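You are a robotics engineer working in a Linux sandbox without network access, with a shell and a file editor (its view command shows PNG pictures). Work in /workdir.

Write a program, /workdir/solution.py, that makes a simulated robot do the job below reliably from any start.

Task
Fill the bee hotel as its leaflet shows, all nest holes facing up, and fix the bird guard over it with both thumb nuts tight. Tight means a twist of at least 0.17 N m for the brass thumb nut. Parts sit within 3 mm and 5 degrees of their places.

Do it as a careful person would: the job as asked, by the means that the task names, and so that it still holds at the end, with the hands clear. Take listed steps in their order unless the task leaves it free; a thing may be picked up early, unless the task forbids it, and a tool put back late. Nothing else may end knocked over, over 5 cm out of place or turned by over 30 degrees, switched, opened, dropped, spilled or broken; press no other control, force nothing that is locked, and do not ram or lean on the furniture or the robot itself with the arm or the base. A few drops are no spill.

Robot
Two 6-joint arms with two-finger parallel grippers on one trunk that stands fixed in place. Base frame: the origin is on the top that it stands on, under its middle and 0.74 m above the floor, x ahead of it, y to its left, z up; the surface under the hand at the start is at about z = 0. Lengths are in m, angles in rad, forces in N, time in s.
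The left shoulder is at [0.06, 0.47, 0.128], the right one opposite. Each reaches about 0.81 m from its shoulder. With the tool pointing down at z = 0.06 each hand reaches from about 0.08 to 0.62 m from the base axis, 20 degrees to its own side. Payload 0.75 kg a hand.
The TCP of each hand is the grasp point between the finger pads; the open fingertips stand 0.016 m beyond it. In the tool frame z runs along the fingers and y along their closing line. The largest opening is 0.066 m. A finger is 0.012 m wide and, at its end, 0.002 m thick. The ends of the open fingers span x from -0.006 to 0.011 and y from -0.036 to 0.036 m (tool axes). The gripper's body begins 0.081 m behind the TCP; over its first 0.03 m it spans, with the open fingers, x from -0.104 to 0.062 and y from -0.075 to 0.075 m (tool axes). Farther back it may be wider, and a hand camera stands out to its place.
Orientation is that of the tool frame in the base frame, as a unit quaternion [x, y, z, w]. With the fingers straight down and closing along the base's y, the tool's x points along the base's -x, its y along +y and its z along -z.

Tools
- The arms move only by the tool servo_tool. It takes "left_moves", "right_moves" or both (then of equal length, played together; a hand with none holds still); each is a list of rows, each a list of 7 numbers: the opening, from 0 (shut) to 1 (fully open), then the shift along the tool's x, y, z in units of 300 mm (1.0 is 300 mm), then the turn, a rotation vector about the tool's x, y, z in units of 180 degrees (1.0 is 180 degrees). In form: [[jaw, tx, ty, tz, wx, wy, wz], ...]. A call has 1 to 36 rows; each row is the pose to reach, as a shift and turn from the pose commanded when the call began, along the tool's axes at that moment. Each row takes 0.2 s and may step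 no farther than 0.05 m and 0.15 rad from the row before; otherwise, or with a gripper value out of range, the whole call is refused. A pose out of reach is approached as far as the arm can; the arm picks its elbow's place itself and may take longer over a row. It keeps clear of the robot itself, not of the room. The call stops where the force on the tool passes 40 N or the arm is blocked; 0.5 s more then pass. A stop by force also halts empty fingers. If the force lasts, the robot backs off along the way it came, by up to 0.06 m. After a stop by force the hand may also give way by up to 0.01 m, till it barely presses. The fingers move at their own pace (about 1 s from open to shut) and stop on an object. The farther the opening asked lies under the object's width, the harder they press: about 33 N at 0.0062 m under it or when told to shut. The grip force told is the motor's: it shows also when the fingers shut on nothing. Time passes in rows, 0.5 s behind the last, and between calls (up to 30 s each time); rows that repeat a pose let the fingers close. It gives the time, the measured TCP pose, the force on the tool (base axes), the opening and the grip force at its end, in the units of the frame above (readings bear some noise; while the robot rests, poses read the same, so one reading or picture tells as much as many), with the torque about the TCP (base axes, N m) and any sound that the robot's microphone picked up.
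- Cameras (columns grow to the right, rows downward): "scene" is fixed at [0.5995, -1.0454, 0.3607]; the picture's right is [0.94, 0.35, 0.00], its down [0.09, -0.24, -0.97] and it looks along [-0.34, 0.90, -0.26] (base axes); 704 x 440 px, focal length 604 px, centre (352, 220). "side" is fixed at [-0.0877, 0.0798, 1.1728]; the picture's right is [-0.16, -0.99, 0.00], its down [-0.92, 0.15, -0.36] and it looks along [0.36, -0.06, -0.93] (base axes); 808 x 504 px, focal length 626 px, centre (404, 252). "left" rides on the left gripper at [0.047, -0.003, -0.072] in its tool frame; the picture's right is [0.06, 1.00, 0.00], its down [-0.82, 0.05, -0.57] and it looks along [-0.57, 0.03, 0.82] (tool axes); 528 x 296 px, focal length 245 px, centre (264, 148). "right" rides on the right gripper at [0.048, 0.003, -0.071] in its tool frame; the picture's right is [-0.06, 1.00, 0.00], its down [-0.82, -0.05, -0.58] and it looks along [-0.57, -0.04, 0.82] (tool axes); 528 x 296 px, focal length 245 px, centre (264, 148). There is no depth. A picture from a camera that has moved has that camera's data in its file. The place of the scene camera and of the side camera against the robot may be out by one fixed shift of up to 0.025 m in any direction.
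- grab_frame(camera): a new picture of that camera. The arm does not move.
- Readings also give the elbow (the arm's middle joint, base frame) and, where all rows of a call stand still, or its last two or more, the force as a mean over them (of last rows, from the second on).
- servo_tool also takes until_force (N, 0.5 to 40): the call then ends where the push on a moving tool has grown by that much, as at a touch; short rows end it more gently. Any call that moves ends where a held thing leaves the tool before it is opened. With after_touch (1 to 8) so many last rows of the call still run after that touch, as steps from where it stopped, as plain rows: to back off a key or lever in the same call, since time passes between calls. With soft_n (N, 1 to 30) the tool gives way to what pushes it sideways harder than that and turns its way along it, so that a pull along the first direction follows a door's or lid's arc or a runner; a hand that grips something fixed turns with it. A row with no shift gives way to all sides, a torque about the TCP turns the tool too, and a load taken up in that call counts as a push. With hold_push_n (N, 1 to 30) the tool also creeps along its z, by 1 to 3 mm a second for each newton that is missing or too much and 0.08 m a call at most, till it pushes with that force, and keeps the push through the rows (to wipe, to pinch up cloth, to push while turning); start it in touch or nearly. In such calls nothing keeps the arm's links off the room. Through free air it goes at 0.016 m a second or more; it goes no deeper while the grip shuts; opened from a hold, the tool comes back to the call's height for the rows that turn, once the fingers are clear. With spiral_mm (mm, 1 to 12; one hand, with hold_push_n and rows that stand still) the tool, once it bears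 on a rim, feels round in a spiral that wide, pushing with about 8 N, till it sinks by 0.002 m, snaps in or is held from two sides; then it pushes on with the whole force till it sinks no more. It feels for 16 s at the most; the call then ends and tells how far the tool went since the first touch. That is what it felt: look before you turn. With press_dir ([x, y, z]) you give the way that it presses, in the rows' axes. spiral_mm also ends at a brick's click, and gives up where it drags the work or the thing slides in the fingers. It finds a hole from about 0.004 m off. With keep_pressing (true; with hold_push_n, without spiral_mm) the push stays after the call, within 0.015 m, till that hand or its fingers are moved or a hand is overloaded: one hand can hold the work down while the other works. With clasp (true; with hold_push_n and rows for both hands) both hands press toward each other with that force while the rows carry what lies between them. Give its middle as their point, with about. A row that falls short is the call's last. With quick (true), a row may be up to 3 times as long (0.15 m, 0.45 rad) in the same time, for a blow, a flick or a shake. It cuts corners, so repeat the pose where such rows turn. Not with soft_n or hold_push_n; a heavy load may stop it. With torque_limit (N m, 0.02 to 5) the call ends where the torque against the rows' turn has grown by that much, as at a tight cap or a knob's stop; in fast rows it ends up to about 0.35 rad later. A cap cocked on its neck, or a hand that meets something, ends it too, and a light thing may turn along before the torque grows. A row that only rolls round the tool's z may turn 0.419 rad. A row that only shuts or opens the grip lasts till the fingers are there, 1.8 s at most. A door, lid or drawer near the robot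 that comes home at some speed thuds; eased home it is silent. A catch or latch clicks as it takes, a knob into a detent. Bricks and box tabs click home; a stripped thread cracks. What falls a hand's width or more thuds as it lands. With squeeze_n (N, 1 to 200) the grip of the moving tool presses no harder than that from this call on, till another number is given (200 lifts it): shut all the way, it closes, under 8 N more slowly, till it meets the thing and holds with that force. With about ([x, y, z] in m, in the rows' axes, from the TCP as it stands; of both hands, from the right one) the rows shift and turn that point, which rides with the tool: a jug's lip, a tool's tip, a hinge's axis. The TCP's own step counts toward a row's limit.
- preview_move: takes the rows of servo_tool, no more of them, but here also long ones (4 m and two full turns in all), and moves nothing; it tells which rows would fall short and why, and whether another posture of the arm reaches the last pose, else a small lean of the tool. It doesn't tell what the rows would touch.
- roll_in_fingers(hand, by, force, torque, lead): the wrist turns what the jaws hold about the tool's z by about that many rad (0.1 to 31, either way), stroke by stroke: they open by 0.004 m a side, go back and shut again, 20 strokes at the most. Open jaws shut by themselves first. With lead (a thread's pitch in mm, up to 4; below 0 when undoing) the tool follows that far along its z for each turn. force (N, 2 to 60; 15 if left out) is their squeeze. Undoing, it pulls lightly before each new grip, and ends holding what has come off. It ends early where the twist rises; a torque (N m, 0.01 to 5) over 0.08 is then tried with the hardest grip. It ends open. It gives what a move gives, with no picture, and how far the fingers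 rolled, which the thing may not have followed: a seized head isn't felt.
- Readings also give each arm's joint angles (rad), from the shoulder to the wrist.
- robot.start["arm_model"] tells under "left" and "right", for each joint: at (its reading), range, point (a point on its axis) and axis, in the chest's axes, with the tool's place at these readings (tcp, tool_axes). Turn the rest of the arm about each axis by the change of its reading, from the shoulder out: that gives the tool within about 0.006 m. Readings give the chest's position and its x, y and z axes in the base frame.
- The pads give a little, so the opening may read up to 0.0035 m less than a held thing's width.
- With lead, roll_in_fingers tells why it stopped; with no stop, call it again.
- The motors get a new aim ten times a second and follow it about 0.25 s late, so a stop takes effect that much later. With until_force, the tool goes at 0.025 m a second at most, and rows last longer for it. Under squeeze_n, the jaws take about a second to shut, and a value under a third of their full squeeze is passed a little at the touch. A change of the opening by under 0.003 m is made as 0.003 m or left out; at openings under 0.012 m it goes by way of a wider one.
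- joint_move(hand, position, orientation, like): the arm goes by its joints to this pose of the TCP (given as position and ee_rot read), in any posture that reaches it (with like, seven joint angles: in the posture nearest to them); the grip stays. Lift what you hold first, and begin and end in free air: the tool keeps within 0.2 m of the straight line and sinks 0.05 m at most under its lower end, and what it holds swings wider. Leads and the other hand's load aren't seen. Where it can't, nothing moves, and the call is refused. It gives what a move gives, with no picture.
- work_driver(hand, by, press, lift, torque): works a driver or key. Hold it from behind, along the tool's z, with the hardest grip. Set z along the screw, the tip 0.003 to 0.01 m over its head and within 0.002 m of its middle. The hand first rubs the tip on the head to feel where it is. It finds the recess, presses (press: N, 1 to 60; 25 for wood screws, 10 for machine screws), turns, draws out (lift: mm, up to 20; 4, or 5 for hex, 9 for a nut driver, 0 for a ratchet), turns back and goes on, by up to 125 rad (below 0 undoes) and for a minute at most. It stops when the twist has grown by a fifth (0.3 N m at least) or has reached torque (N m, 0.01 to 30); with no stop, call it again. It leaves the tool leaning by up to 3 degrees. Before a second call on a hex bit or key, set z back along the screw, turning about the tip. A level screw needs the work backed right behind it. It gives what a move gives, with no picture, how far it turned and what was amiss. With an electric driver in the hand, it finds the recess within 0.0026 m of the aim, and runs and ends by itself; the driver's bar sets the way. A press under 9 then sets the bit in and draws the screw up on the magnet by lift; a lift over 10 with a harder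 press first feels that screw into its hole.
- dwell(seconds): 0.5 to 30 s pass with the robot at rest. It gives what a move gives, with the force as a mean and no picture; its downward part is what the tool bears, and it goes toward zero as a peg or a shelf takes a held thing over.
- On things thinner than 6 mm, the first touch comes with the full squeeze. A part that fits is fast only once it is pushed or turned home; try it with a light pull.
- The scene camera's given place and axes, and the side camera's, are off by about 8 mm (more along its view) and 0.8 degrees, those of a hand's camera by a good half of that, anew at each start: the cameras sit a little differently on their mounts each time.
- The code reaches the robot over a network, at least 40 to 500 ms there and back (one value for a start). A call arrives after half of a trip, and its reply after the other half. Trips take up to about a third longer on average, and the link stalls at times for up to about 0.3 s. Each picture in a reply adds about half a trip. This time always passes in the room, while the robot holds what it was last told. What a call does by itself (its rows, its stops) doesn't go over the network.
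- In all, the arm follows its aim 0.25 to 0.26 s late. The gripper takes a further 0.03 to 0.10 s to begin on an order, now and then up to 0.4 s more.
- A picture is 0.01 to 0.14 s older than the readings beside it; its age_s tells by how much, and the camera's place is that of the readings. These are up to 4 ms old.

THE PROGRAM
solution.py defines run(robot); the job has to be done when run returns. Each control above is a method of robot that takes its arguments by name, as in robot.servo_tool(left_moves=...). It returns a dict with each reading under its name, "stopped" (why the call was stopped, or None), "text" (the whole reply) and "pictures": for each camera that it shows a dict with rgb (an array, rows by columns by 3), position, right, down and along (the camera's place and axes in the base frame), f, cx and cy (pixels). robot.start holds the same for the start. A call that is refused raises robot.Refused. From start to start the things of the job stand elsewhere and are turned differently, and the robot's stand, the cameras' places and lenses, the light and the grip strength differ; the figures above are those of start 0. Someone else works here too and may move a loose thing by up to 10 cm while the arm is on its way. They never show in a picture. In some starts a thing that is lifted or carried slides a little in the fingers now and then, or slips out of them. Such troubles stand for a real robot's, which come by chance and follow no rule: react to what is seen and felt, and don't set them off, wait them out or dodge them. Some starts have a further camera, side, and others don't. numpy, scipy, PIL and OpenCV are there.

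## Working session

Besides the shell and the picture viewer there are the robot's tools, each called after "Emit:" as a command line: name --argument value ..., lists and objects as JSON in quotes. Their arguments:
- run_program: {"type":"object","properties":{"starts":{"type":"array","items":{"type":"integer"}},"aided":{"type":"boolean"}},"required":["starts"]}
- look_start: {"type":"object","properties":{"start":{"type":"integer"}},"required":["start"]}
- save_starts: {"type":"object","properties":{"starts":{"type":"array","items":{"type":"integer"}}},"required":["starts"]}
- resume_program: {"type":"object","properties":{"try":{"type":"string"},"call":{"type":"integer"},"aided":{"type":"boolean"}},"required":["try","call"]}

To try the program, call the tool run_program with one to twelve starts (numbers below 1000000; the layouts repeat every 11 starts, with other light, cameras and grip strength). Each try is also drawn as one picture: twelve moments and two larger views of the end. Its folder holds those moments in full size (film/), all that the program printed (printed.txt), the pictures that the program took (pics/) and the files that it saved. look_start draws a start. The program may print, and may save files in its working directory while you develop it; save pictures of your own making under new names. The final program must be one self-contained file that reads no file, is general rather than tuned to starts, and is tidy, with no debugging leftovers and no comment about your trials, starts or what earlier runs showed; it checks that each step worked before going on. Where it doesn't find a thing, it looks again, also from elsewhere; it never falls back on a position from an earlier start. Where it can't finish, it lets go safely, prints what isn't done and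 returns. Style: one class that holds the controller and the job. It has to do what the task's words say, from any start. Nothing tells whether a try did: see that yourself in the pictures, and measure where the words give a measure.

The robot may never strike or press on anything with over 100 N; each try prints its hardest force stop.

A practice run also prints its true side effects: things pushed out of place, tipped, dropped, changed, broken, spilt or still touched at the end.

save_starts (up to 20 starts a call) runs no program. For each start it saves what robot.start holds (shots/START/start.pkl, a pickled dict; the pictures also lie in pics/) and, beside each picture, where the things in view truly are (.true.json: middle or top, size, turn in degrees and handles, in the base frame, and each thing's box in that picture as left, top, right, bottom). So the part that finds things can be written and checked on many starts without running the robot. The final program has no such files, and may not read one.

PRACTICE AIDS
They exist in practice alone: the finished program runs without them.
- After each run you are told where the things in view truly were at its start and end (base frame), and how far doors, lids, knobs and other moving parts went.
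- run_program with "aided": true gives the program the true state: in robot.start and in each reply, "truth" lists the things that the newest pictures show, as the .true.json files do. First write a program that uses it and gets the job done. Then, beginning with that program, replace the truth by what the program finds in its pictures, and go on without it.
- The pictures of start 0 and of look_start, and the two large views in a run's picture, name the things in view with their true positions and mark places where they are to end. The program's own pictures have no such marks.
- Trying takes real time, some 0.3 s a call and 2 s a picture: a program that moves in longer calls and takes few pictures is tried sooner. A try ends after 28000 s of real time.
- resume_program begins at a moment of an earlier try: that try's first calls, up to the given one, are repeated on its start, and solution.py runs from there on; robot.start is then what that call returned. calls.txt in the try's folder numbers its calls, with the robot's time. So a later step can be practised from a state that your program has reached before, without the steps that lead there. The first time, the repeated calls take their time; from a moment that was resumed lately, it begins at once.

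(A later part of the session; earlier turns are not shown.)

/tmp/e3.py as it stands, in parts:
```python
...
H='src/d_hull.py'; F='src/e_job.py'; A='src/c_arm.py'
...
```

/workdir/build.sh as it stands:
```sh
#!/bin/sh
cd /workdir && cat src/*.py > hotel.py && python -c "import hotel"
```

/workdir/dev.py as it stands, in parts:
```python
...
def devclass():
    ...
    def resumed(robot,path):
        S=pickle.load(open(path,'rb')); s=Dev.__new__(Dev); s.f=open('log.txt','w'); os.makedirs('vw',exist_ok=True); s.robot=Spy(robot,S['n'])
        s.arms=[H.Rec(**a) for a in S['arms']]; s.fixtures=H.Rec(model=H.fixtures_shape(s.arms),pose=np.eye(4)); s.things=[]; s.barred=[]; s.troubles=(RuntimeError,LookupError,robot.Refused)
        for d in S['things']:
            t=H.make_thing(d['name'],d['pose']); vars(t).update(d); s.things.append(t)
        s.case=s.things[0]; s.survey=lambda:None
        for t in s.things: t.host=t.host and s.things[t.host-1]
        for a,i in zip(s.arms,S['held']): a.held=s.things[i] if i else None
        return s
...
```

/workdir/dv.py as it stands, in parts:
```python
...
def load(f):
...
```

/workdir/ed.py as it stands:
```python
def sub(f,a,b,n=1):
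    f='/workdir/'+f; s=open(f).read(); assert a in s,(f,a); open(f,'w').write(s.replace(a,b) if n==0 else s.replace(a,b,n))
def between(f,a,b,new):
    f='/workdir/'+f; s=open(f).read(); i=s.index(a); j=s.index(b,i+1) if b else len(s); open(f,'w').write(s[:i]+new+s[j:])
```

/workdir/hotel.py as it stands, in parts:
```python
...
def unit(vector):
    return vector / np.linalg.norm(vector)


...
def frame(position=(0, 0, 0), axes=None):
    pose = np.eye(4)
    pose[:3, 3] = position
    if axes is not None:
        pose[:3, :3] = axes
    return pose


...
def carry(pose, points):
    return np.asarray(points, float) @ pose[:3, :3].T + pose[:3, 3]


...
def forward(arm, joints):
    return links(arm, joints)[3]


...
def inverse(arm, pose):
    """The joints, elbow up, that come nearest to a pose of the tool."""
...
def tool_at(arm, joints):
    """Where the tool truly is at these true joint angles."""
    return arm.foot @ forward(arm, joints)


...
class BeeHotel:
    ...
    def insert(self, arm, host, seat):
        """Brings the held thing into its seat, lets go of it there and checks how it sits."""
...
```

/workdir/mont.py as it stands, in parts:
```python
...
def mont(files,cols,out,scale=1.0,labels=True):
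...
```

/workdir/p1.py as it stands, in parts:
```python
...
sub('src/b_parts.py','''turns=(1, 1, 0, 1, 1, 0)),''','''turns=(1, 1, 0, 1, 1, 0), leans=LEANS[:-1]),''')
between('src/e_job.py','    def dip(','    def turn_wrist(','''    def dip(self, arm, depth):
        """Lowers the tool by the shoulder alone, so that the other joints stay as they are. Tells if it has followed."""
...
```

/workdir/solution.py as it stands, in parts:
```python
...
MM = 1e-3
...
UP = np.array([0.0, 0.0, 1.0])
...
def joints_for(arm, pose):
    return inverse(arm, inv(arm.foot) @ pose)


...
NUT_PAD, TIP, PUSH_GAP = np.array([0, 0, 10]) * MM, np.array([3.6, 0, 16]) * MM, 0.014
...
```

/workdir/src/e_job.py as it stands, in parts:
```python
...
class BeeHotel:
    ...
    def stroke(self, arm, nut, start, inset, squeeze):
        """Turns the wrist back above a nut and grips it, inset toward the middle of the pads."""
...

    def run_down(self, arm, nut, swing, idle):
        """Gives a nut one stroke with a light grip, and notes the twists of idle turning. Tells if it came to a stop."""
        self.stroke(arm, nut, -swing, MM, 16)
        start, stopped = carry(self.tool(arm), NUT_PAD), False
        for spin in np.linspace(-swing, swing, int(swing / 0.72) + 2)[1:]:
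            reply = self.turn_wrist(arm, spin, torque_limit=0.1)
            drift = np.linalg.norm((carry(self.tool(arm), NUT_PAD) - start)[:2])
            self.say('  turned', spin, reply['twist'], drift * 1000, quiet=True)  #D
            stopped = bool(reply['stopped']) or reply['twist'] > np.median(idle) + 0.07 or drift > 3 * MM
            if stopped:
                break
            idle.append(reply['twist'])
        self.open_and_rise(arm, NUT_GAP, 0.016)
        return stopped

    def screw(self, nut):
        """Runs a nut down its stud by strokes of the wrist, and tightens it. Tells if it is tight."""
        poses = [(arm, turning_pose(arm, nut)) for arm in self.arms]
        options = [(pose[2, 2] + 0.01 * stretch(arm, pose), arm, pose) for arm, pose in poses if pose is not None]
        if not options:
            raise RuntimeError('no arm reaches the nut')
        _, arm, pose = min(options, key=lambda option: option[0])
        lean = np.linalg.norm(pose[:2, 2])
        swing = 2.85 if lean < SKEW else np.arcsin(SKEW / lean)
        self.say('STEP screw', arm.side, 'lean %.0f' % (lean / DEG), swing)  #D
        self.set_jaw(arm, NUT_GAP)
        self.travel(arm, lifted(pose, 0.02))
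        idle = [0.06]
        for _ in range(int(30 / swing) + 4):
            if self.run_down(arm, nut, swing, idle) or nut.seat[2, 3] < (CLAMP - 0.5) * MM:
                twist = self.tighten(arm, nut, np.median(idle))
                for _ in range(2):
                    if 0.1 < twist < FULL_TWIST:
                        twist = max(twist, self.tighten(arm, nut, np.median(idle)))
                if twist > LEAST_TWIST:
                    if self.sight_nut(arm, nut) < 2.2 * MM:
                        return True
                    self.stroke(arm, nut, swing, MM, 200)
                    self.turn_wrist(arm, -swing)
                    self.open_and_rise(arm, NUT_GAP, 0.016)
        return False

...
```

```bash
cd /workdir && for s in 17 18 19 20 21 22; do echo == $s; grep -E "  nut |STEP|NOTE|TROUBLE|calibrated" runs/021_start$s/log.txt | cut -c1-110 | awk '/calibrated/||/STEP (guard|nut|screw)/||/ nut /||/NOTE/' | tail -42; done | head -230
```

```text
== 17
73 117 calibrated [12, 11] [0.35 0.09 3.23] [1.3 1.3 1.  0.6 0.7 0.5 0.3 0.9 0.5 1.3 0.8 1.4 0.5 1.1 1.1 1.  0
684 1240 STEP guard left lean 0 cost 0.1 goal [0.35 0.09 0.12]
711 1289 STEP nut right lean 0 cost 1.5 goal [0.15 0.03 0.  ]
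734 1357 STEP nut left lean 10 cost 1.0 goal [0.46 0.1  0.13]
765 1416 STEP screw left lean 1 2.85
770 1425   nut 5.77 [-103.04   -0.27] [354.35  88.14] -174.57
784 1457   nut 5.47 [-102.93   -0.26] [354.22  88.31] -174.52
799 1491   nut 4.88 [-102.92   -0.23] [353.95  88.9 ] -174.23
814 1526   nut 3.99 [-102.99   -0.23] [353.41  89.4 ] -173.88
829 1560   nut 3.38 [-102.98   -0.08] [352.63  90.34] -173.50
843 1592   nut 2.46 [-102.97   -0.15] [352.32  91.19] -173.18
859 1628   nut 1.17 [-102.83   -0.11] [351.98  91.8 ] -172.81
873 1660   nut 0.50 [-103.1    -0.12] [351.62  92.21] -172.60
884 1683   nut -0.49 [-103.33    0.11] [351.03  93.07] -172.16
894 1697 NOTE twist 0.28 n 5 idle 0.05
895 1697   nut -0.89 [-103.46    0.4 ] [350.77  93.38] -172.15
895 1697 STEP nut right lean 20 cost 1.5 goal [0.25 0.08 0.13]
923 1746 STEP screw left lean 0 2.85
930 1765   nut 4.72 [103.52  -0.51] [351.29  92.88] -172.16
945 1800   nut 3.59 [103.4   -0.71] [351.31  93.37] -172.31
959 1832   nut 2.51 [103.49  -0.82] [351.2   93.44] -172.53
974 1865   nut 2.31 [103.32  -0.48] [350.41  94.31] -172.78
989 1898   nut 0.80 [103.53  -0.83] [350.25  94.36] -172.92
1003 1929   nut -0.44 [103.61  -1.07] [350.07  94.4 ] -173.11
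1017 1960   nut -1.42 [103.46  -1.01] [349.77  95.11] -173.34
1026 1978   nut 0.06 [103.29   0.14] [349.44  96.74] -173.66
1043 1997 NOTE twist 0.30 n 13 idle 0.05
1044 1997   nut -0.21 [103.22   0.31] [349.42  97.45] -173.79
== 18
73 113 calibrated [12, 10] [0.33 0.06 4.82] [0.7 0.9 0.6 1.4 1.2 0.8 0.9 1.  1.2 0.7 0.8 0.6 1.2 1.5 0.4 0.7 0
733 1330 STEP guard left lean 0 cost 0.1 goal [0.33 0.06 0.12]
762 1379 STEP nut right lean 42 cost 4.0 goal [0.31 0.16 0.13]
794 1438 STEP screw left lean 0 2.85
800 1456   nut 5.19 [-103.45   -0.12] [327.31  61.64] -83.32
815 1490   nut 4.66 [-103.41   -0.32] [327.48  64.29] -83.76
827 1517   nut 4.43 [-102.95    0.4 ] [327.75  67.6 ] -84.20
847 1539 NOTE twist 0.03 n 16 idle 0.06
851 1546   nut 4.38 [-103.15   -0.28] [327.47  67.91] -84.27
866 1581   nut 3.24 [-103.18   -0.33] [327.84  70.91] -84.61
880 1612   nut 2.28 [-103.24   -0.42] [327.    71.76] -84.36
894 1645   nut 1.23 [-103.3    -0.29] [325.98  73.05] -83.98
908 1676   nut 0.34 [-103.31   -0.45] [325.15  75.45] -83.88
922 1709   nut -0.48 [-103.37   -0.1 ] [321.16  81.62] -82.71
930 1723   nut -0.13 [-102.84    0.3 ] [321.41  81.74] -82.70
938 1733 NOTE twist 0.29 n 4 idle 0.07
939 1733   nut -0.02 [-102.99    0.45] [321.1   81.52] -82.70
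939 1733 STEP nut right lean 10 cost 0.8 goal [ 0.33 -0.02  0.13]
967 1783 STEP screw right lean 0 2.85
972 1793   nut 4.98 [103.49  -0.4 ] [321.29  80.76] -82.82
986 1824   nut 5.50 [103.55  -0.02] [320.88  80.4 ] -82.90
1002 1861   nut 4.53 [103.4   -0.35] [320.53  78.66] -83.39
1016 1893   nut 3.49 [103.55  -0.23] [319.22  77.29] -84.04
1030 1925   nut 2.18 [103.64  -0.58] [318.5   75.21] -84.77
1044 1956   nut 1.44 [103.56  -0.36] [317.54  73.3 ] -85.23
1058 1988   nut 0.46 [103.61  -0.36] [316.88  71.47] -85.64
1072 2021   nut -0.73 [103.74  -0.32] [315.78  69.26] -86.22
1081 2041   nut 0.19 [103.18  -0.41] [313.89  67.16] -87.26
1100 2065 NOTE twist 0.31 n 13 idle 0.06
1101 2065   nut 0.03 [103.19  -0.04] [312.82  67.05] -87.65
== 19
73 110 calibrated [12, 12] [0.32 0.01 4.72] [0.8 0.7 0.5 1.  0.9 0.7 0.6 1.  1.  0.6 0.6 1.1 1.2 0.8 0.9 0.9 1
624 1107 STEP guard left lean 10 cost 0.3 goal [0.32 0.01 0.12]
657 1166 STEP nut left lean 28 cost 2.3 goal [0.32 0.11 0.13]
695 1227 STEP screw left lean 0 2.85
700 1237   nut 4.82 [-103.64   -0.4 ] [317.59   8.65] -89.05
715 1270   nut 4.02 [-103.6    -0.43] [317.32  10.82] -89.13
729 1301   nut 3.39 [-103.48   -0.4 ] [316.93  12.04] -89.03
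743 1331   nut 2.33 [-103.62   -0.41] [316.87  12.78] -88.92
759 1366   nut 1.74 [-103.38   -0.33] [316.96  15.79] -89.26
773 1398   nut 0.45 [-103.61   -0.52] [316.68  17.53] -89.23
787 1430   nut -0.15 [-103.31   -0.45] [317.45  20.82] -89.77
797 1452   nut 0.15 [-103.26    0.38] [315.64  22.21] -89.29
816 1474 NOTE twist 0.30 n 14 idle 0.06
817 1474   nut -0.12 [-103.26   -0.32] [315.68  22.35] -89.33
817 1474 STEP nut right lean 0 cost 0.5 goal [ 0.32 -0.08  0.13]
846 1526 STEP screw right lean 0 2.85
851 1536   nut 5.70 [103.37  -0.27] [315.64  21.13] -89.35
866 1570   nut 4.84 [103.33  -0.31] [315.47  20.15] -89.71
880 1600   nut 3.87 [103.43  -0.44] [314.16  19.02] -90.17
897 1639   nut 3.34 [103.26  -0.44] [313.48  17.89] -90.70
911 1671   nut 2.14 [103.3   -0.39] [312.71  17.31] -90.90
925 1701   nut 1.60 [103.32   0.02] [311.45  16.05] -91.30
939 1735   nut 0.14 [103.25  -0.59] [311.33  14.89] -91.61
949 1758   nut 0.18 [103.14  -0.13] [310.07  13.95] -92.09
961 1771 NOTE twist 0.28 n 8 idle 0.06
962 1771   nut -0.21 [103.06   0.02] [309.64  13.87] -92.09
== 20
73 110 calibrated [13, 10] [0.33 0.1  3.22] [1.  1.5 1.1 1.1 1.  0.8 0.6 0.5 0.7 1.5 0.8 1.  0.6 1.2 1.5 0.6 1
147 265 NOTE seat 0.91 3.1
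209 391 NOTE seat 0.98 3.2
779 1375 STEP guard left lean 0 cost 0.1 goal [0.33 0.1  0.12]
809 1427 STEP nut left lean 35 cost 3.1 goal [0.43 0.11 0.13]
857 1498 STEP screw left lean 0 2.85
862 1508   nut 5.72 [-102.82   -0.26] [332.69 100.92] -176.22
876 1540   nut 5.52 [-103.33   -0.02] [332.06 101.96] -175.76
890 1572   nut 4.32 [-103.11   -0.1 ] [332.08 102.92] -175.29
904 1603   nut 3.16 [-103.12   -0.15] [331.12 104.06] -174.87
919 1636   nut 2.37 [-103.09   -0.25] [330.79 105.1 ] -174.38
934 1672   nut 1.33 [-103.08   -0.11] [330.14 105.78] -174.00
948 1703   nut 0.43 [-103.03   -0.16] [329.52 106.7 ] -173.56
958 1726   nut -0.17 [-103.22    0.32] [328.87 107.55] -173.05
969 1738 NOTE twist 0.28 n 7 idle 0.06
970 1738   nut -0.35 [-103.34    0.16] [328.95 107.58] -173.05
970 1738 STEP nut right lean 20 cost 1.9 goal [0.23 0.1  0.13]
1000 1794 STEP screw left lean 0 2.85
1007 1812   nut 6.13 [102.74   0.22] [329.02 108.22] -173.15
1022 1847   nut 4.97 [102.93  -0.1 ] [328.42 108.73] -173.51
1036 1878   nut 4.23 [102.96   0.01] [327.81 109.19] -173.85
1050 1908   nut 2.68 [102.94  -0.47] [327.73 109.89] -174.51
1064 1938   nut 2.29 [102.91   0.03] [327.21 111.82] -174.97
1072 1953   nut 2.24 [103.25   0.05] [326.64 112.01] -175.36
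1092 1973 NOTE twist 0.03 n 16 idle 0.06
1096 1980   nut 2.03 [102.91  -0.12] [326.82 112.58] -175.38
1110 2012   nut 0.80 [103.1   -0.34] [326.16 112.77] -175.98
1124 2042   nut -0.41 [103.08  -0.49] [325.59 113.29] -176.27
1132 2057   nut 0.11 [103.28   0.  ] [325.09 113.67] -176.46
1140 2067 NOTE twist 0.30 n 4 idle 0.05
1141 2067   nut -0.02 [103.38   0.18] [325.74 114.46] -176.94
== 21
73 120 calibrated [12, 13] [ 0.39 -0.01  1.66] [1.2 0.6 0.9 1.  0.8 0.7 0.5 0.5 0.7 0.4 0.8 1.1 1.  0.7 0.8 0.
701 1334 STEP guard left lean 20 cost 1.1 goal [ 0.39 -0.01  0.12]
825 1572 STEP nut right lean 0 cost 0.6 goal [ 0.4  -0.11  0.13]
856 1637 STEP screw right lean 0 2.85
862 1652   nut 5.51 [-103.4     0.59] [394.25  -6.27] 95.16
878 1690   nut 4.59 [-103.56    0.49] [394.09  -6.8 ] 94.82
894 1728   nut 3.85 [-103.52    0.48] [392.94  -7.88] 94.25
908 1762   nut 2.76 [-103.47    0.76] [392.28  -9.13] 93.78
923 1799   nut 2.16 [-103.36    0.36] [391.24  -9.85] 93.18
938 1834   nut 1.20 [-103.48    0.34] [390.32 -10.66] 92.80
952 1868   nut 0.30 [-103.37    0.52] [389.31 -11.88] 92.20
961 1888   nut 0.44 [-103.1   -0.1] [387.36 -13.07] 91.32
982 1914 NOTE twist 0.27 n 16 idle 0.05
984 1916   nut 0.10 [-102.99   -0.15] [386.89 -13.44] 91.15
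1004 1939 NOTE twist 0.23 n 16 idle 0.05
1006 1940   nut 0.11 [-103.06   -0.03] [386.9  -13.12] 91.12
1026 1964 NOTE twist 0.23 n 16 idle 0.05
1027 1964   nut 0.20 [-103.05   -0.22] [386.12 -14.02] 90.53
1027 1964 STEP nut right lean 28 cost 3.2 goal [0.38 0.09 0.13]
1057 2021 STEP screw left lean 0 2.85
1063 2039   nut 5.52 [103.38  -0.02] [385.73 -13.68] 90.53
1078 2074   nut 4.75 [103.34  -0.07] [385.1  -13.05] 90.82
1088 2096   nut 4.53 [103.16  -0.14] [383.88 -11.79] 91.61
1108 2120 NOTE twist 0.02 n 16 idle 0.06
1112 2127   nut 3.86 [103.38   0.09] [383.8  -12.08] 91.59
1126 2159   nut 2.89 [103.31   0.05] [382.99 -11.3 ] 91.99
1140 2192   nut 2.19 [103.27  -0.05] [382.23 -10.62] 92.22
1154 2226   nut 1.01 [103.4    0.01] [381.77 -10.49] 92.41
1169 2261   nut -0.04 [103.46   0.  ] [381.54  -9.85] 92.64
1183 2296   nut -0.72 [103.39   0.11] [378.4   -5.33] 94.25
1191 2311   nut -0.06 [103.2   -0.23] [378.77  -5.4 ] 94.34
1212 2337 NOTE twist 0.21 n 16 idle 0.05
1214 2338   nut -0.25 [103.07  -0.54] [378.74  -4.79] 94.48
1234 2362 NOTE twist 0.22 n 16 idle 0.05
1236 2364   nut -0.24 [103.15  -0.21] [378.46  -4.82] 94.44
1256 2387 NOTE twist 0.25 n 16 idle 0.05
1257 2387   nut -0.09 [103.04  -0.13] [378.35  -4.73] 94.33
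== 22
74 104 calibrated [12, 12] [ 0.31 -0.02  4.74] [0.7 0.8 0.9 1.2 1.1 0.5 0.7 1.3 1.4 1.3 1.4 1.3 0.6 0.5 0.5 0.
620 1000 STEP guard left lean 20 cost 0.6 goal [ 0.31 -0.02  0.12]
652 1050 STEP nut right lean 20 cost 2.1 goal [0.31 0.09 0.13]
723 1156 STEP screw left lean 0 2.85
729 1173   nut 5.08 [-103.63   -0.27] [312.99 -14.58] -88.13
743 1202   nut 4.31 [-103.62   -0.26] [312.22 -13.34] -87.87
757 1231   nut 3.43 [-103.58   -0.33] [312.17 -11.08] -87.75
771 1260   nut 2.56 [-103.49   -0.29] [312.21  -8.7 ] -87.97
785 1289   nut 1.32 [-103.73   -0.36] [311.42  -6.95] -88.11
799 1318   nut 0.72 [-103.49   -0.33] [310.74  -4.77] -88.01
813 1347   nut -0.37 [-103.63   -0.26] [310.62  -2.9 ] -87.81
822 1366   nut 0.09 [-102.99    0.33] [309.44  -2.1 ] -87.68
841 1383 NOTE twist 0.32 n 15 idle 0.06
842 1383   nut -0.23 [-103.     -0.26] [308.36  -1.79] -88.03
842 1383 STEP nut right lean 10 cost 0.9 goal [ 0.31 -0.1   0.13]
868 1423 STEP screw right lean 0 2.85
873 1432   nut 6.10 [103.19  -0.2 ] [308.45  -2.56] -87.91
887 1462   nut 4.78 [103.28  -0.25] [307.6   -3.43] -88.24
901 1493   nut 4.36 [103.24   0.06] [305.77  -4.86] -88.71
915 1523   nut 3.24 [103.35  -0.04] [304.82  -5.98] -88.92
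929 1553   nut 2.80 [103.17   0.13] [304.24  -7.28] -89.72
944 1585   nut 1.41 [103.3   0. ] [303.14  -8.15] -90.32
959 1618   nut 0.28 [103.32  -0.53] [302.88 -10.43] -91.11
969 1636   nut 0.45 [103.48  -0.24] [300.18 -11.51] -91.46
979 1647 NOTE twist 0.29 n 6 idle 0.06
980 1647   nut 0.11 [103.12  -0.03] [300.39 -11.72] -91.95
```

```bash
cd /workdir && cat > /tmp/walk.py <<'EOF'
import sys,pickle,re,numpy as np
sys.path.insert(0,'/workdir')
import hotel as H
np.set_printoptions(linewidth=200,suppress=True,precision=1)
for run in sys.argv[1:]:
    D=pickle.load(open(f'runs/{run}/calls.pkl','rb')); L={n:(nm,kw,r) for n,nm,kw,r in D['log']}
    S=pickle.load(open(f'runs/{run}/state_16.pkl','rb')); arms={a['side']:H.Rec(**a) for a in S['arms']}
    def tool(side,r):
        arm=arms[side]
        pose=H.forward(arm,np.array(r[side+'_joint angles'])[H.REAL_JOINTS]*arm.signs)
        read=H.inverse(arm,H.frame(r[side+'_position'],pose[:3,:3]))
        return H.tool_at(arm,read+arm.offsets),read
    print('==',run)
    for n,(nm,kw,r) in L.items():
        if n>S['n']-260 and kw.get('squeeze_n')==16 and n+6 in L and L[n+1][1].get('torque_limit'):
            side='left' if 'left_moves' in kw else 'right'
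            T0,q0=tool(side,L[n-1][2]); p0=H.carry(T0,H.NUT_PAD)
            rad=H.unit((p0-arms[side].shoulder)*[1,1,0]); B=np.array([rad,np.cross(H.UP,rad),H.UP])
            out=[]
            for k in range(n,n+6):
                if L[k][0]!='servo_tool': break
                T,q=tool(side,L[k][2]); out.append(str(B@(H.carry(T,H.NUT_PAD)-p0)*1000))
            print(n,side[0],' '.join(out),(q-q0)[:5]*1000)
EOF
python /tmp/walk.py 021_start18 021_start19 021_start22; grep -n "'nut'" -A4 src/b_parts.py | head -30
```

```text
== 021_start18
803 l [-0.2  0.  -2.3] [-0.1  1.3 -1.6] [ 0.6 -1.4 -1.6] [-1.3 -2.6 -1.8] [-2.2  1.6 -2. ] [-1.3  0.9 -1.8] [ 1.3  6.7 -2.8  2.  10. ]
817 l [-0.2 -0.  -1.1] [ 0.2  1.2 -1.2] [-0.4 -1.1 -1.2] [-1.8 -1.7 -1.2] [-2.6  2.  -1.6] [-1.6  1.2 -1.3] [3.  2.7 1.  0.  6.3]
854 l [-0.6  0.6 -2. ] [-0.7  0.5 -2. ] [-0.4 -0.8 -2.1] [-1.5 -1.  -2.4] [-2.2  1.9 -2.1] [-2.1  1.  -2.1] [1.6 4.9 0.7 2.  9.3]
868 l [-0.1  0.  -2. ] [ 0.   0.2 -2. ] [ 0.4 -0.8 -2.3] [-0.5 -1.7 -2.3] [-1.6 -1.  -2.5] [-1.3 -0.  -2.4] [-0.1  8.5 -3.3  0.1 10.9]
882 l [-0.3  0.1 -1.4] [-0.6  0.2 -1.4] [-0.5 -0.3 -1.8] [-1.2 -1.2 -1.9] [-1.7 -0.6 -2.1] [-1.8  0.3 -1.7] [-0.4  3.6  1.1  2.   7.3]
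896 l [-0.  -0.2 -1.7] [ 0.2  0.1 -1.7] [-0.3 -1.8 -1.7] [-1.4 -2.5 -1.7] [-2.1 -0.2 -1.7] [-1.  -0.1 -1.6] [-0.7  4.8 -0.8  1.   5.9]
910 l [-0.3  0.3 -1.2] [-0.3  0.6 -1.2] [-0.1 -1.2 -1.2] [-1.6 -1.5 -1.4] [ 0.7  1.3 -0.6] [-0.3  1.3 -0.2] [ 3.4  3.2 -3.5 -0.   6.3]
924 l [-0.4 -0.5 -1. ] [-1.9  2.2 -0.9] [-2.1  2.2 -1. ] [-3.   2.6 12.8] [-3.3  2.2 13.9] [-3.1  2.1 14.1] [  4.6  -7.2 -39.2   2.1  67.4]
974 r [-0.4  0.3 -2.9] [ 0.5  1.9 -0.2] [1.  1.  2.1] [0.6 0.3 2.2] [-0.3  0.2  0.3] [-0.2  0.1  0.4] [-0.9  3.1 -6.6  3.   7.5]
990 r [-0.   0.9 -1.8] [-0.   3.2 -1.9] [-1.4  2.2 -2.1] [-2.1  0.4 -2.2] [-2.2  0.2 -2.2] [-1.   0.1 -0.6] [ 1.8  4.3 -5.5 -4.  10.1]
1004 r [ 0.4  0.2 -0.4] [ 0.3  1.6 -0.3] [ 0.3  1.1 -0.5] [-1.8  0.9 -0.7] [-2.1  0.9 -0.8] [-1.5  0.8 -0.1] [-0.1  1.8 -2.9  4.  10.1]
1018 r [ 0.3  0.1 -0.3] [ 0.8  1.7 -0.2] [-0.5  0.8  0.6] [-1.6 -0.4  0.3] [-2.5  0.1  0.1] [-0.6  0.2  2.2] [-0.4 -1.8 -4.2  2.   7. ]
1032 r [ 0.4  0.6 -2.2] [-0.   2.3 -2. ] [-0.7  1.6 -1.7] [-1.7 -0.2 -1.5] [-2.  -0.1 -1.6] [-0.6  0.   0.2] [  0.1   8.6 -15.3   0.   18.6]
1046 r [-0.3  0.5 -2.2] [-0.3  2.5 -2. ] [-0.   1.2 -2. ] [-1.4 -1.2 -2.1] [-2.1 -0.4 -2.3] [-1.1 -0.1 -0.5] [-0.7  3.6 -4.4  1.   9.7]
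1060 r [ 0.4  0.4 -0.3] [ 0.4  2.1 -0.2] [-1.   1.2 -0.1] [-1.8 -0.3 -0.3] [-2.6  0.  -0.3] [-2.1  0.3  0.5] [-0.2  1.  -3.4  2.  13.5]
1074 r [ 0.5  0.3 -1. ] [-0.3  2.1 -0.7] [-0.4  1.4 -1. ] [-1.1 -0.8 -0.2] [-1.2 -0.8 -0.1] [-1.  -0.7 16.9] [ -1.5   1.6 -58.8  -0.   65.3]
== 021_start19
703 l [-0.1  0.1 -0.8] [-0.9  0.4 -0.4] [-0.8 -1.  -0.6] [-1.7 -1.5 -0.3] [-2.1  0.7 -0.7] [-2.   1.1 -0.5] [ 2.1  3.5 -3.4  0.9 13.9]
717 l [-0.2 -0.9 -2.2] [ 0.5 -0.3 -2.4] [ 1.4 -1.9 -2.6] [-0.4 -3.2 -2.6] [-1.4 -1.4 -2.8] [-1.4 -0.7 -2.7] [-3.4  4.7  2.1  4.   4.2]
731 l [ 0.  -1.2 -0.3] [ 0.7 -0.6 -0.6] [ 0.6 -1.5 -0.7] [ 0.1 -1.9 -0.8] [-0.5 -1.3 -1. ] [-0.5 -0.9 -0.9] [-0.7  1.   1.7 -3.   0.3]
747 l [ 0.5 -1.2 -0.9] [ 0.4 -0.6 -0.8] [-0.2 -2.1 -0.8] [-1.3 -2.9 -1. ] [-1.7  0.4 -1. ] [-1.6 -0.4 -0.8] [-0.8  2.3 -0.5 -0.   8.2]
761 l [-0.4 -0.2 -1.9] [-0.   0.2 -1.9] [-0.  -1.3 -2. ] [-1.  -2.1 -2.2] [-1.9  0.  -2. ] [-1.7  0.4 -1.6] [-2.1  5.3 -2.4  6.  11.2]
775 l [-0.7  0.3 -1.4] [-0.5  0.6 -1.2] [-0.5 -1.3 -1.3] [-1.2 -1.2 -1.2] [-2.1  2.3 -1.3] [-2.2  1.3 -1.1] [ 1.1  4.  -2.   4.  13. ]
790 l [-0.2  0.6 -2.9] [ 0.1  0.9 -2.7] [ 0.3 -0.8 -2.6] [-1.6 -0.5 -2.5] [-2.1 -0.4 -2.4] [-2.7 -0.7 11.3] [ -0.8  -1.2 -36.3  -2.   58.5]
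854 r [-0.3  0.6 -2.3] [ 0.2  2.5 -1.6] [ 0.8  0.7 -1.6] [-1.1 -1.4 -1.5] [-1.7 -0.7 -1.3] [-1.3 -0.8 -1.5] [-0.8  6.6 -5.2 -2.  12.6]
868 r [ 0.1 -0.5 -1.5] [ 0.2  1.1 -1.6] [ 0.1  0.5 -1.7] [-1.  -1.  -1.8] [-2.1 -0.1 -1.6] [-1.8 -0.2 -1.7] [-1.2  5.5 -2.8  2.  12.2]
885 r [ 0.4  0.5 -2.2] [ 1.   1.5 -2. ] [ 0.2  1.4 -1.9] [-0.6  0.4 -1.8] [-1.1  1.  -1.8] [-1.3  1.1 -1.7] [ 1.5  4.3 -0.9  2.   7.6]
899 r [-0.4  0.  -1.4] [-0.1  0.3 -1.5] [-0.4  0.2 -1.6] [-0.5  0.2 -1.7] [-0.7  0.4 -1.8] [-0.6  0.4 -1.7] [ 2.7  1.   4.1 -4.  -2.1]
913 r [-0.5 -0.5 -1.8] [-0.3  0.8 -1.7] [-0.2  0.  -1.9] [-1.6 -1.5 -1.6] [-2.7 -0.4 -2. ] [-1.5 -0.3 -1.7] [-1.5  3.2  0.9  2.   5.9]
927 r [ 0.3  0.3 -2.4] [ 0.9  1.5 -2.4] [ 1.1  0.4 -2.3] [-0.1 -0.7 -2.6] [-1.  -0.3 -2.6] [-1.  -0.2 -2.6] [-0.5  6.6 -1.4 -0.   6.8]
941 r [ 0.   0.4 -0.3] [ 0.6  1.5 -0.1] [ 0.1  1.1 -0.1] [-0.8 -0.6 -0.2] [-0.8 -0.5 -0.2] [-1.1 -0.3 17.6] [  2.3 -10.5 -43.   -6.   55.5]
== 021_start22
731 l [-0.1 -0.  -0.5] [-0.2 -0.1 -0.5] [ 0.3 -1.1 -0.7] [-0.8 -1.1 -0.5] [-0.9 -1.  -0.7] [-0.9 -0.5 -0.6] [-2.1  2.3 -1.5  2.   6.2]
745 l [ 0.2  0.3 -1.2] [ 0.1  0.  -1.5] [ 0.1 -0.8 -1.5] [-0.9 -2.1 -1.8] [-1.9  0.2 -1.9] [-0.8  0.4 -2. ] [-1.4  2.8  2.4  5.   0.8]
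759 l [-0.3 -0.4 -0.6] [-0.1 -0.1 -0.8] [-0.1 -0.7 -1.1] [-1.1 -1.6 -1.2] [-2.1  0.5 -1.5] [-1.5  0.7 -0.7] [ 0.2  2.6 -1.5  3.   8.9]
773 l [ 0.   0.1 -2. ] [ 0.3  0.5 -2. ] [ 0.6 -0.3 -2. ] [-0.6 -1.4 -2.4] [-1.9 -0.  -2.5] [-0.9  0.1 -2.1] [ 1.3  5.5 -1.1 -2.1  5.6]
787 l [-0.  -1.  -0.5] [ 0.1 -0.7 -0.7] [ 0.  -1.6 -0.9] [-0.8 -2.3 -1.1] [-2.1 -1.1 -1.3] [-1.9 -1.1 -1.1] [-0.6  1.9  0.7 -4.   8.3]
801 l [ 0.1  0.1 -0.9] [ 0.4  0.4 -1. ] [ 0.4 -0.8 -1.1] [-0.7 -1.7 -1.1] [-1.4 -0.  -1.4] [-0.8 -0.1 -1.2] [-0.2  0.1  4.  -0.  -1.1]
815 l [-0.3 -0.2 -0.5] [ 0.2  0.1 -0.5] [ 0.3 -1.1 -0.6] [-1.2 -0.8 -0.3] [-1.1 -1.  -0.2] [-1.4 -0.9 14.1] [  1.1  -2.6 -43.6  -7.1  60.2]
875 r [-0.3 -0.  -0.5] [-0.3  1.1 -0.5] [-0.2  0.8 -0.7] [-0.8 -0.  -0.8] [-1.6  0.4 -1.1] [-1.3  0.4 -1. ] [-0.8  1.3  1.4  4.   4.4]
889 r [-0.5 -0.5 -2. ] [-0.8  1.  -2. ] [-1.1  0.7 -2. ] [-2.  -0.2 -2. ] [-2.8 -0.2 -2. ] [-1.3 -0.1 -1.9] [-0.2 -0.5  7.2 -0.  -2.8]
903 r [-0.4 -0.7 -1.7] [-0.   1.5 -1.7] [ 0.2  0.2 -1.6] [-1.2 -2.  -1.5] [-1.5 -1.1 -1.8] [-1.4 -1.2 -1.7] [-2.6  4.9 -1.5  0.   8.6]
917 r [-0.3  0.2 -2.9] [-0.4  1.5 -3.2] [-0.3  1.  -3.3] [-1.2  0.4 -3.2] [-1.9  0.7 -3.3] [-1.3  0.7 -3. ] [ 0.7  7.4 -0.8  2.   7.4]
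932 r [ 0.2 -0.3 -3.2] [-0.1  1.1 -3.2] [-0.4  0.9 -3.3] [-1.  -0.3 -3.3] [-1.8  0.4 -3.4] [-0.4  0.5 -3.2] [ 2.1  4.9  3.7 -2.  -2.6]
947 r [-0.4 -0.2 -0.9] [-0.8  1.5 -0.8] [-0.9  0.8 -0.8] [-1.9 -0.6 -1. ] [-3.2  0.  -0.9] [-1.2  0.  -0.8] [ 1.   2.9 -1.4 -2.   7.5]
961 r [-0.4  0.  -2. ] [-0.3  1.3 -2. ] [-0.5  0.9 -1.8] [-1.3 -1.2 -1.5] [-1.3 -1.2 -1.3] [-0.8  0.  16.7] [ -0.8  -5.3 -48.9   2.   65.1]
255:    'nut': part(nut_shape(), 14, 24, 25, [(0, 0, 9)], [(0, 0)], 0.6, count=2, facings=24, entry=STUD, pad=10.5,
256-                spots=[(0, 0, z) for z in (9, 7, 11, 5.5)])}
257-CASE = KINDS['case'].model
258-
259-
```

```bash
cd /workdir && python - <<'EOF'
import glob,mont,re
fs=[]
for s in (23,24,25,26):
    f=sorted(glob.glob(f'runs/023_start{s}/pics/*.png'),key=lambda p:int(p.split('/')[-1].split('_')[0]))
    print(s,len(f),f[-3:])
    fs+=f[-2:]
mont.mont(fs,2,'v/end23.png',1.2)
EOF
```

```text
23 204 ['runs/023_start23/pics/1031_left.png', 'runs/023_start23/pics/1039_left.png', 'runs/023_start23/pics/1057_left.png']
24 227 ['runs/023_start24/pics/1076_left.png', 'runs/023_start24/pics/1084_left.png', 'runs/023_start24/pics/1093_left.png']
25 217 ['runs/023_start25/pics/1235_left.png', 'runs/023_start25/pics/1245_left.png', 'runs/023_start25/pics/1254_left.png']
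26 246 ['runs/023_start26/pics/1258_left.png', 'runs/023_start26/pics/1266_left.png', 'runs/023_start26/pics/1286_left.png']
```

View /workdir/v/end23.png

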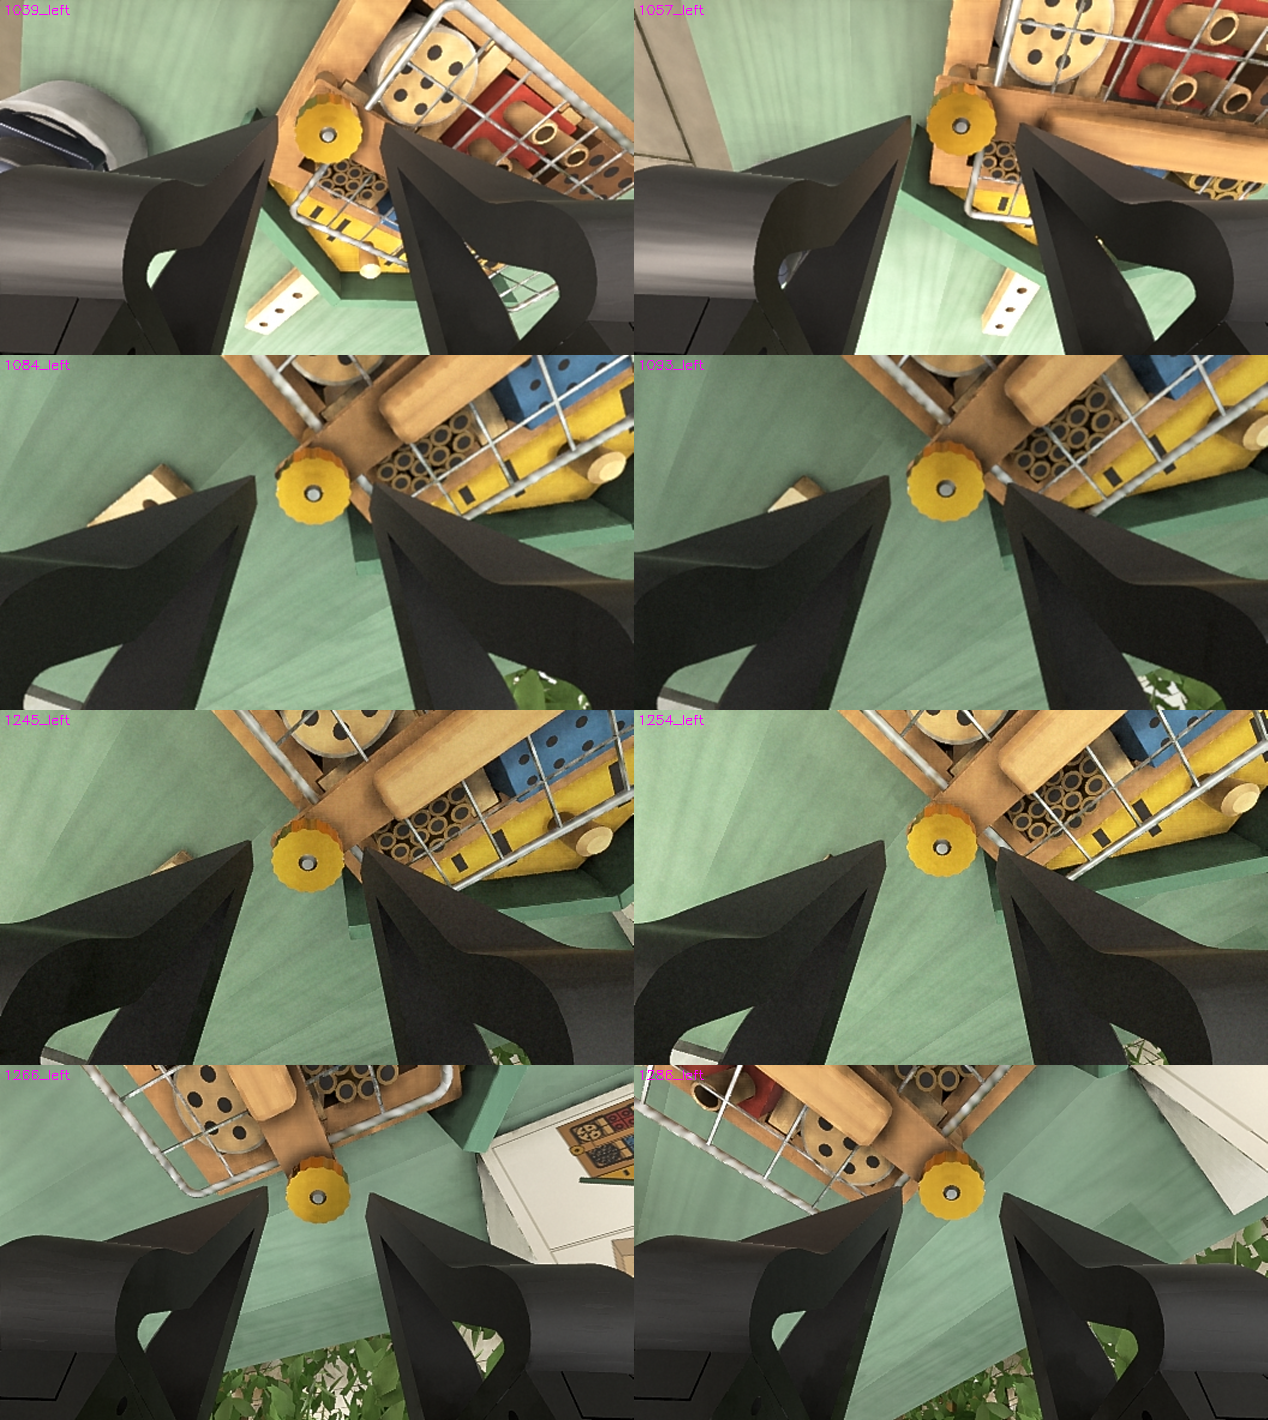

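```bash
cd /workdir && cat > /tmp/fix.py <<'EOF'
import sys; sys.path.insert(0,'/workdir')
from ed import sub
sub('src/e_job.py','''    def run_down(self, arm, nut, swing, idle):
        """Gives a nut one stroke with a light grip, and notes the twists of idle turning. Tells if it came to a stop."""
        self.stroke(arm, nut, -swing, MM, 16)
        start, stopped = carry(self.tool(arm), NUT_PAD), False
''','''    def run_down(self, arm, nut, swing, idle, home):
        """Gives a nut one stroke with a light grip, and notes the twists of idle turning. Tells if it came to a stop.
        The hand bears toward the nut's home meanwhile, so that the strokes don't walk the case over the table."""
        self.stroke(arm, nut, -swing, MM, 16)
        back = 0.4 * (home - nut.pose[:3, 3]) * (1 - UP)
        back /= max(np.linalg.norm(back) / (3.5 * MM), 1)
        arm.goal = joints_for(arm, frame(back) @ tool_at(arm, arm.goal))
        start, stopped = carry(self.tool(arm), NUT_PAD) + back / 3, False
''')
sub('src/e_job.py','''        idle = [0.06]
''','''        idle, home = [0.06], nut.pose[:3, 3]
''')
sub('src/e_job.py','self.run_down(arm, nut, swing, idle) or','self.run_down(arm, nut, swing, idle, home) or')
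sub('dev.py',"s.troubles=(RuntimeError,LookupError,robot.Refused)","s.troubles=(RuntimeError,LookupError,ValueError,robot.Refused)")
EOF
python /tmp/fix.py && ./build.sh && python final.py; grep -h CHECKPOINT runs/021_start{18,22}/log.txt | tail -30 | tr '\n' ';'; cat runs/022*/solution.py | head -40; ls runs | tail -12
```

```text
2437 lines []
281 512 CHECKPOINT 6 call 281;312 564 CHECKPOINT 7 call 312;344 617 CHECKPOINT 8 call 344;375 667 CHECKPOINT 9 call 375;405 716 CHECKPOINT 10 call 405;439 775 CHECKPOINT 11 call 439;665 1208 CHECKPOINT 12 call 665;698 1267 CHECKPOINT 13 call 698;733 1330 CHECKPOINT 14 call 733;762 1379 CHECKPOINT 15 call 762;939 1733 CHECKPOINT 16 call 939;1101 2065 CHECKPOINT 20 call 1101;74 104 CHECKPOINT 0 call 74;112 194 CHECKPOINT 1 call 112;158 275 CHECKPOINT 2 call 158;200 345 CHECKPOINT 3 call 200;265 444 CHECKPOINT 4 call 265;296 493 CHECKPOINT 5 call 296;326 536 CHECKPOINT 6 call 326;356 579 CHECKPOINT 7 call 356;387 626 CHECKPOINT 8 call 387;419 676 CHECKPOINT 9 call 419;455 735 CHECKPOINT 10 call 455;488 788 CHECKPOINT 11 call 488;532 858 CHECKPOINT 12 call 532;587 947 CHECKPOINT 13 call 587;620 1000 CHECKPOINT 14 call 620;652 1050 CHECKPOINT 15 call 652;842 1383 CHECKPOINT 16 call 842;980 1647 CHECKPOINT 20 call 980;import sys,traceback
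sys.path.insert(0,'/workdir')
from hotel import *
from dev import *
def run(robot):
    Dev,resumed=devclass(); B=resumed(robot,'/workdir/runs/021_start21/state_20.pkl')
    try:
        arm=B.arms[0]; nut=B.sitter(B.case,seat(POST_X,0,0,CLAMP))
        B.travel(arm,lifted(turning_pose(arm,nut),0.02))
        def step(d):
            r=B.turn_wrist(arm,arm.goal[5]+d); B.say('T %.3f cmd %.4f q %.4f twist %.3f gap %.2f'%(d,inverse(arm,arm.aim)[5],arm.read[5],r['twist'],arm.gap*1e3)); return r['twist']
        def raw(d):
            arm.drag[5]=1; r=B.note(B.robot.servo_tool(left_moves=[[arm.jaw,0,0,0,0,0,d/np.pi]]*3)); arm.aim=arm.aim@flat(0,0,d); arm.goal=arm.goal+np.eye(6)[5]*d
            B.say('R %.3f q %.4f twist %.3f gap %.2f'%(d,arm.read[5],-forward(arm, arm.read)[:3, 2] @ r['left_ft_torque'],arm.gap*1e3))
        B.say('free')
        for d in [.03]*3+[-.004]*8+[.004]*8: raw(d)
        B.stroke(arm,nut,-0.25,3*MM,200)
        for i in range(22):
            if step(.03)>0.28 and i>2: break
        for d in [-.004]*16+[.004]*16: raw(d)
        B.open_and_rise(arm,NUT_GAP,0.016)
    except Exception: B.say('TROUBLE crash',traceback.format_exc())
    B.dump()
020_start5
021_start17
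021_start18
021_start19
021_start20
021_start21
021_start22
022_start21
023_start23
023_start24
023_start25
023_start26
```

```bash
cd /workdir && cp drv_full.py solution.py
```

```text
(no output)
```

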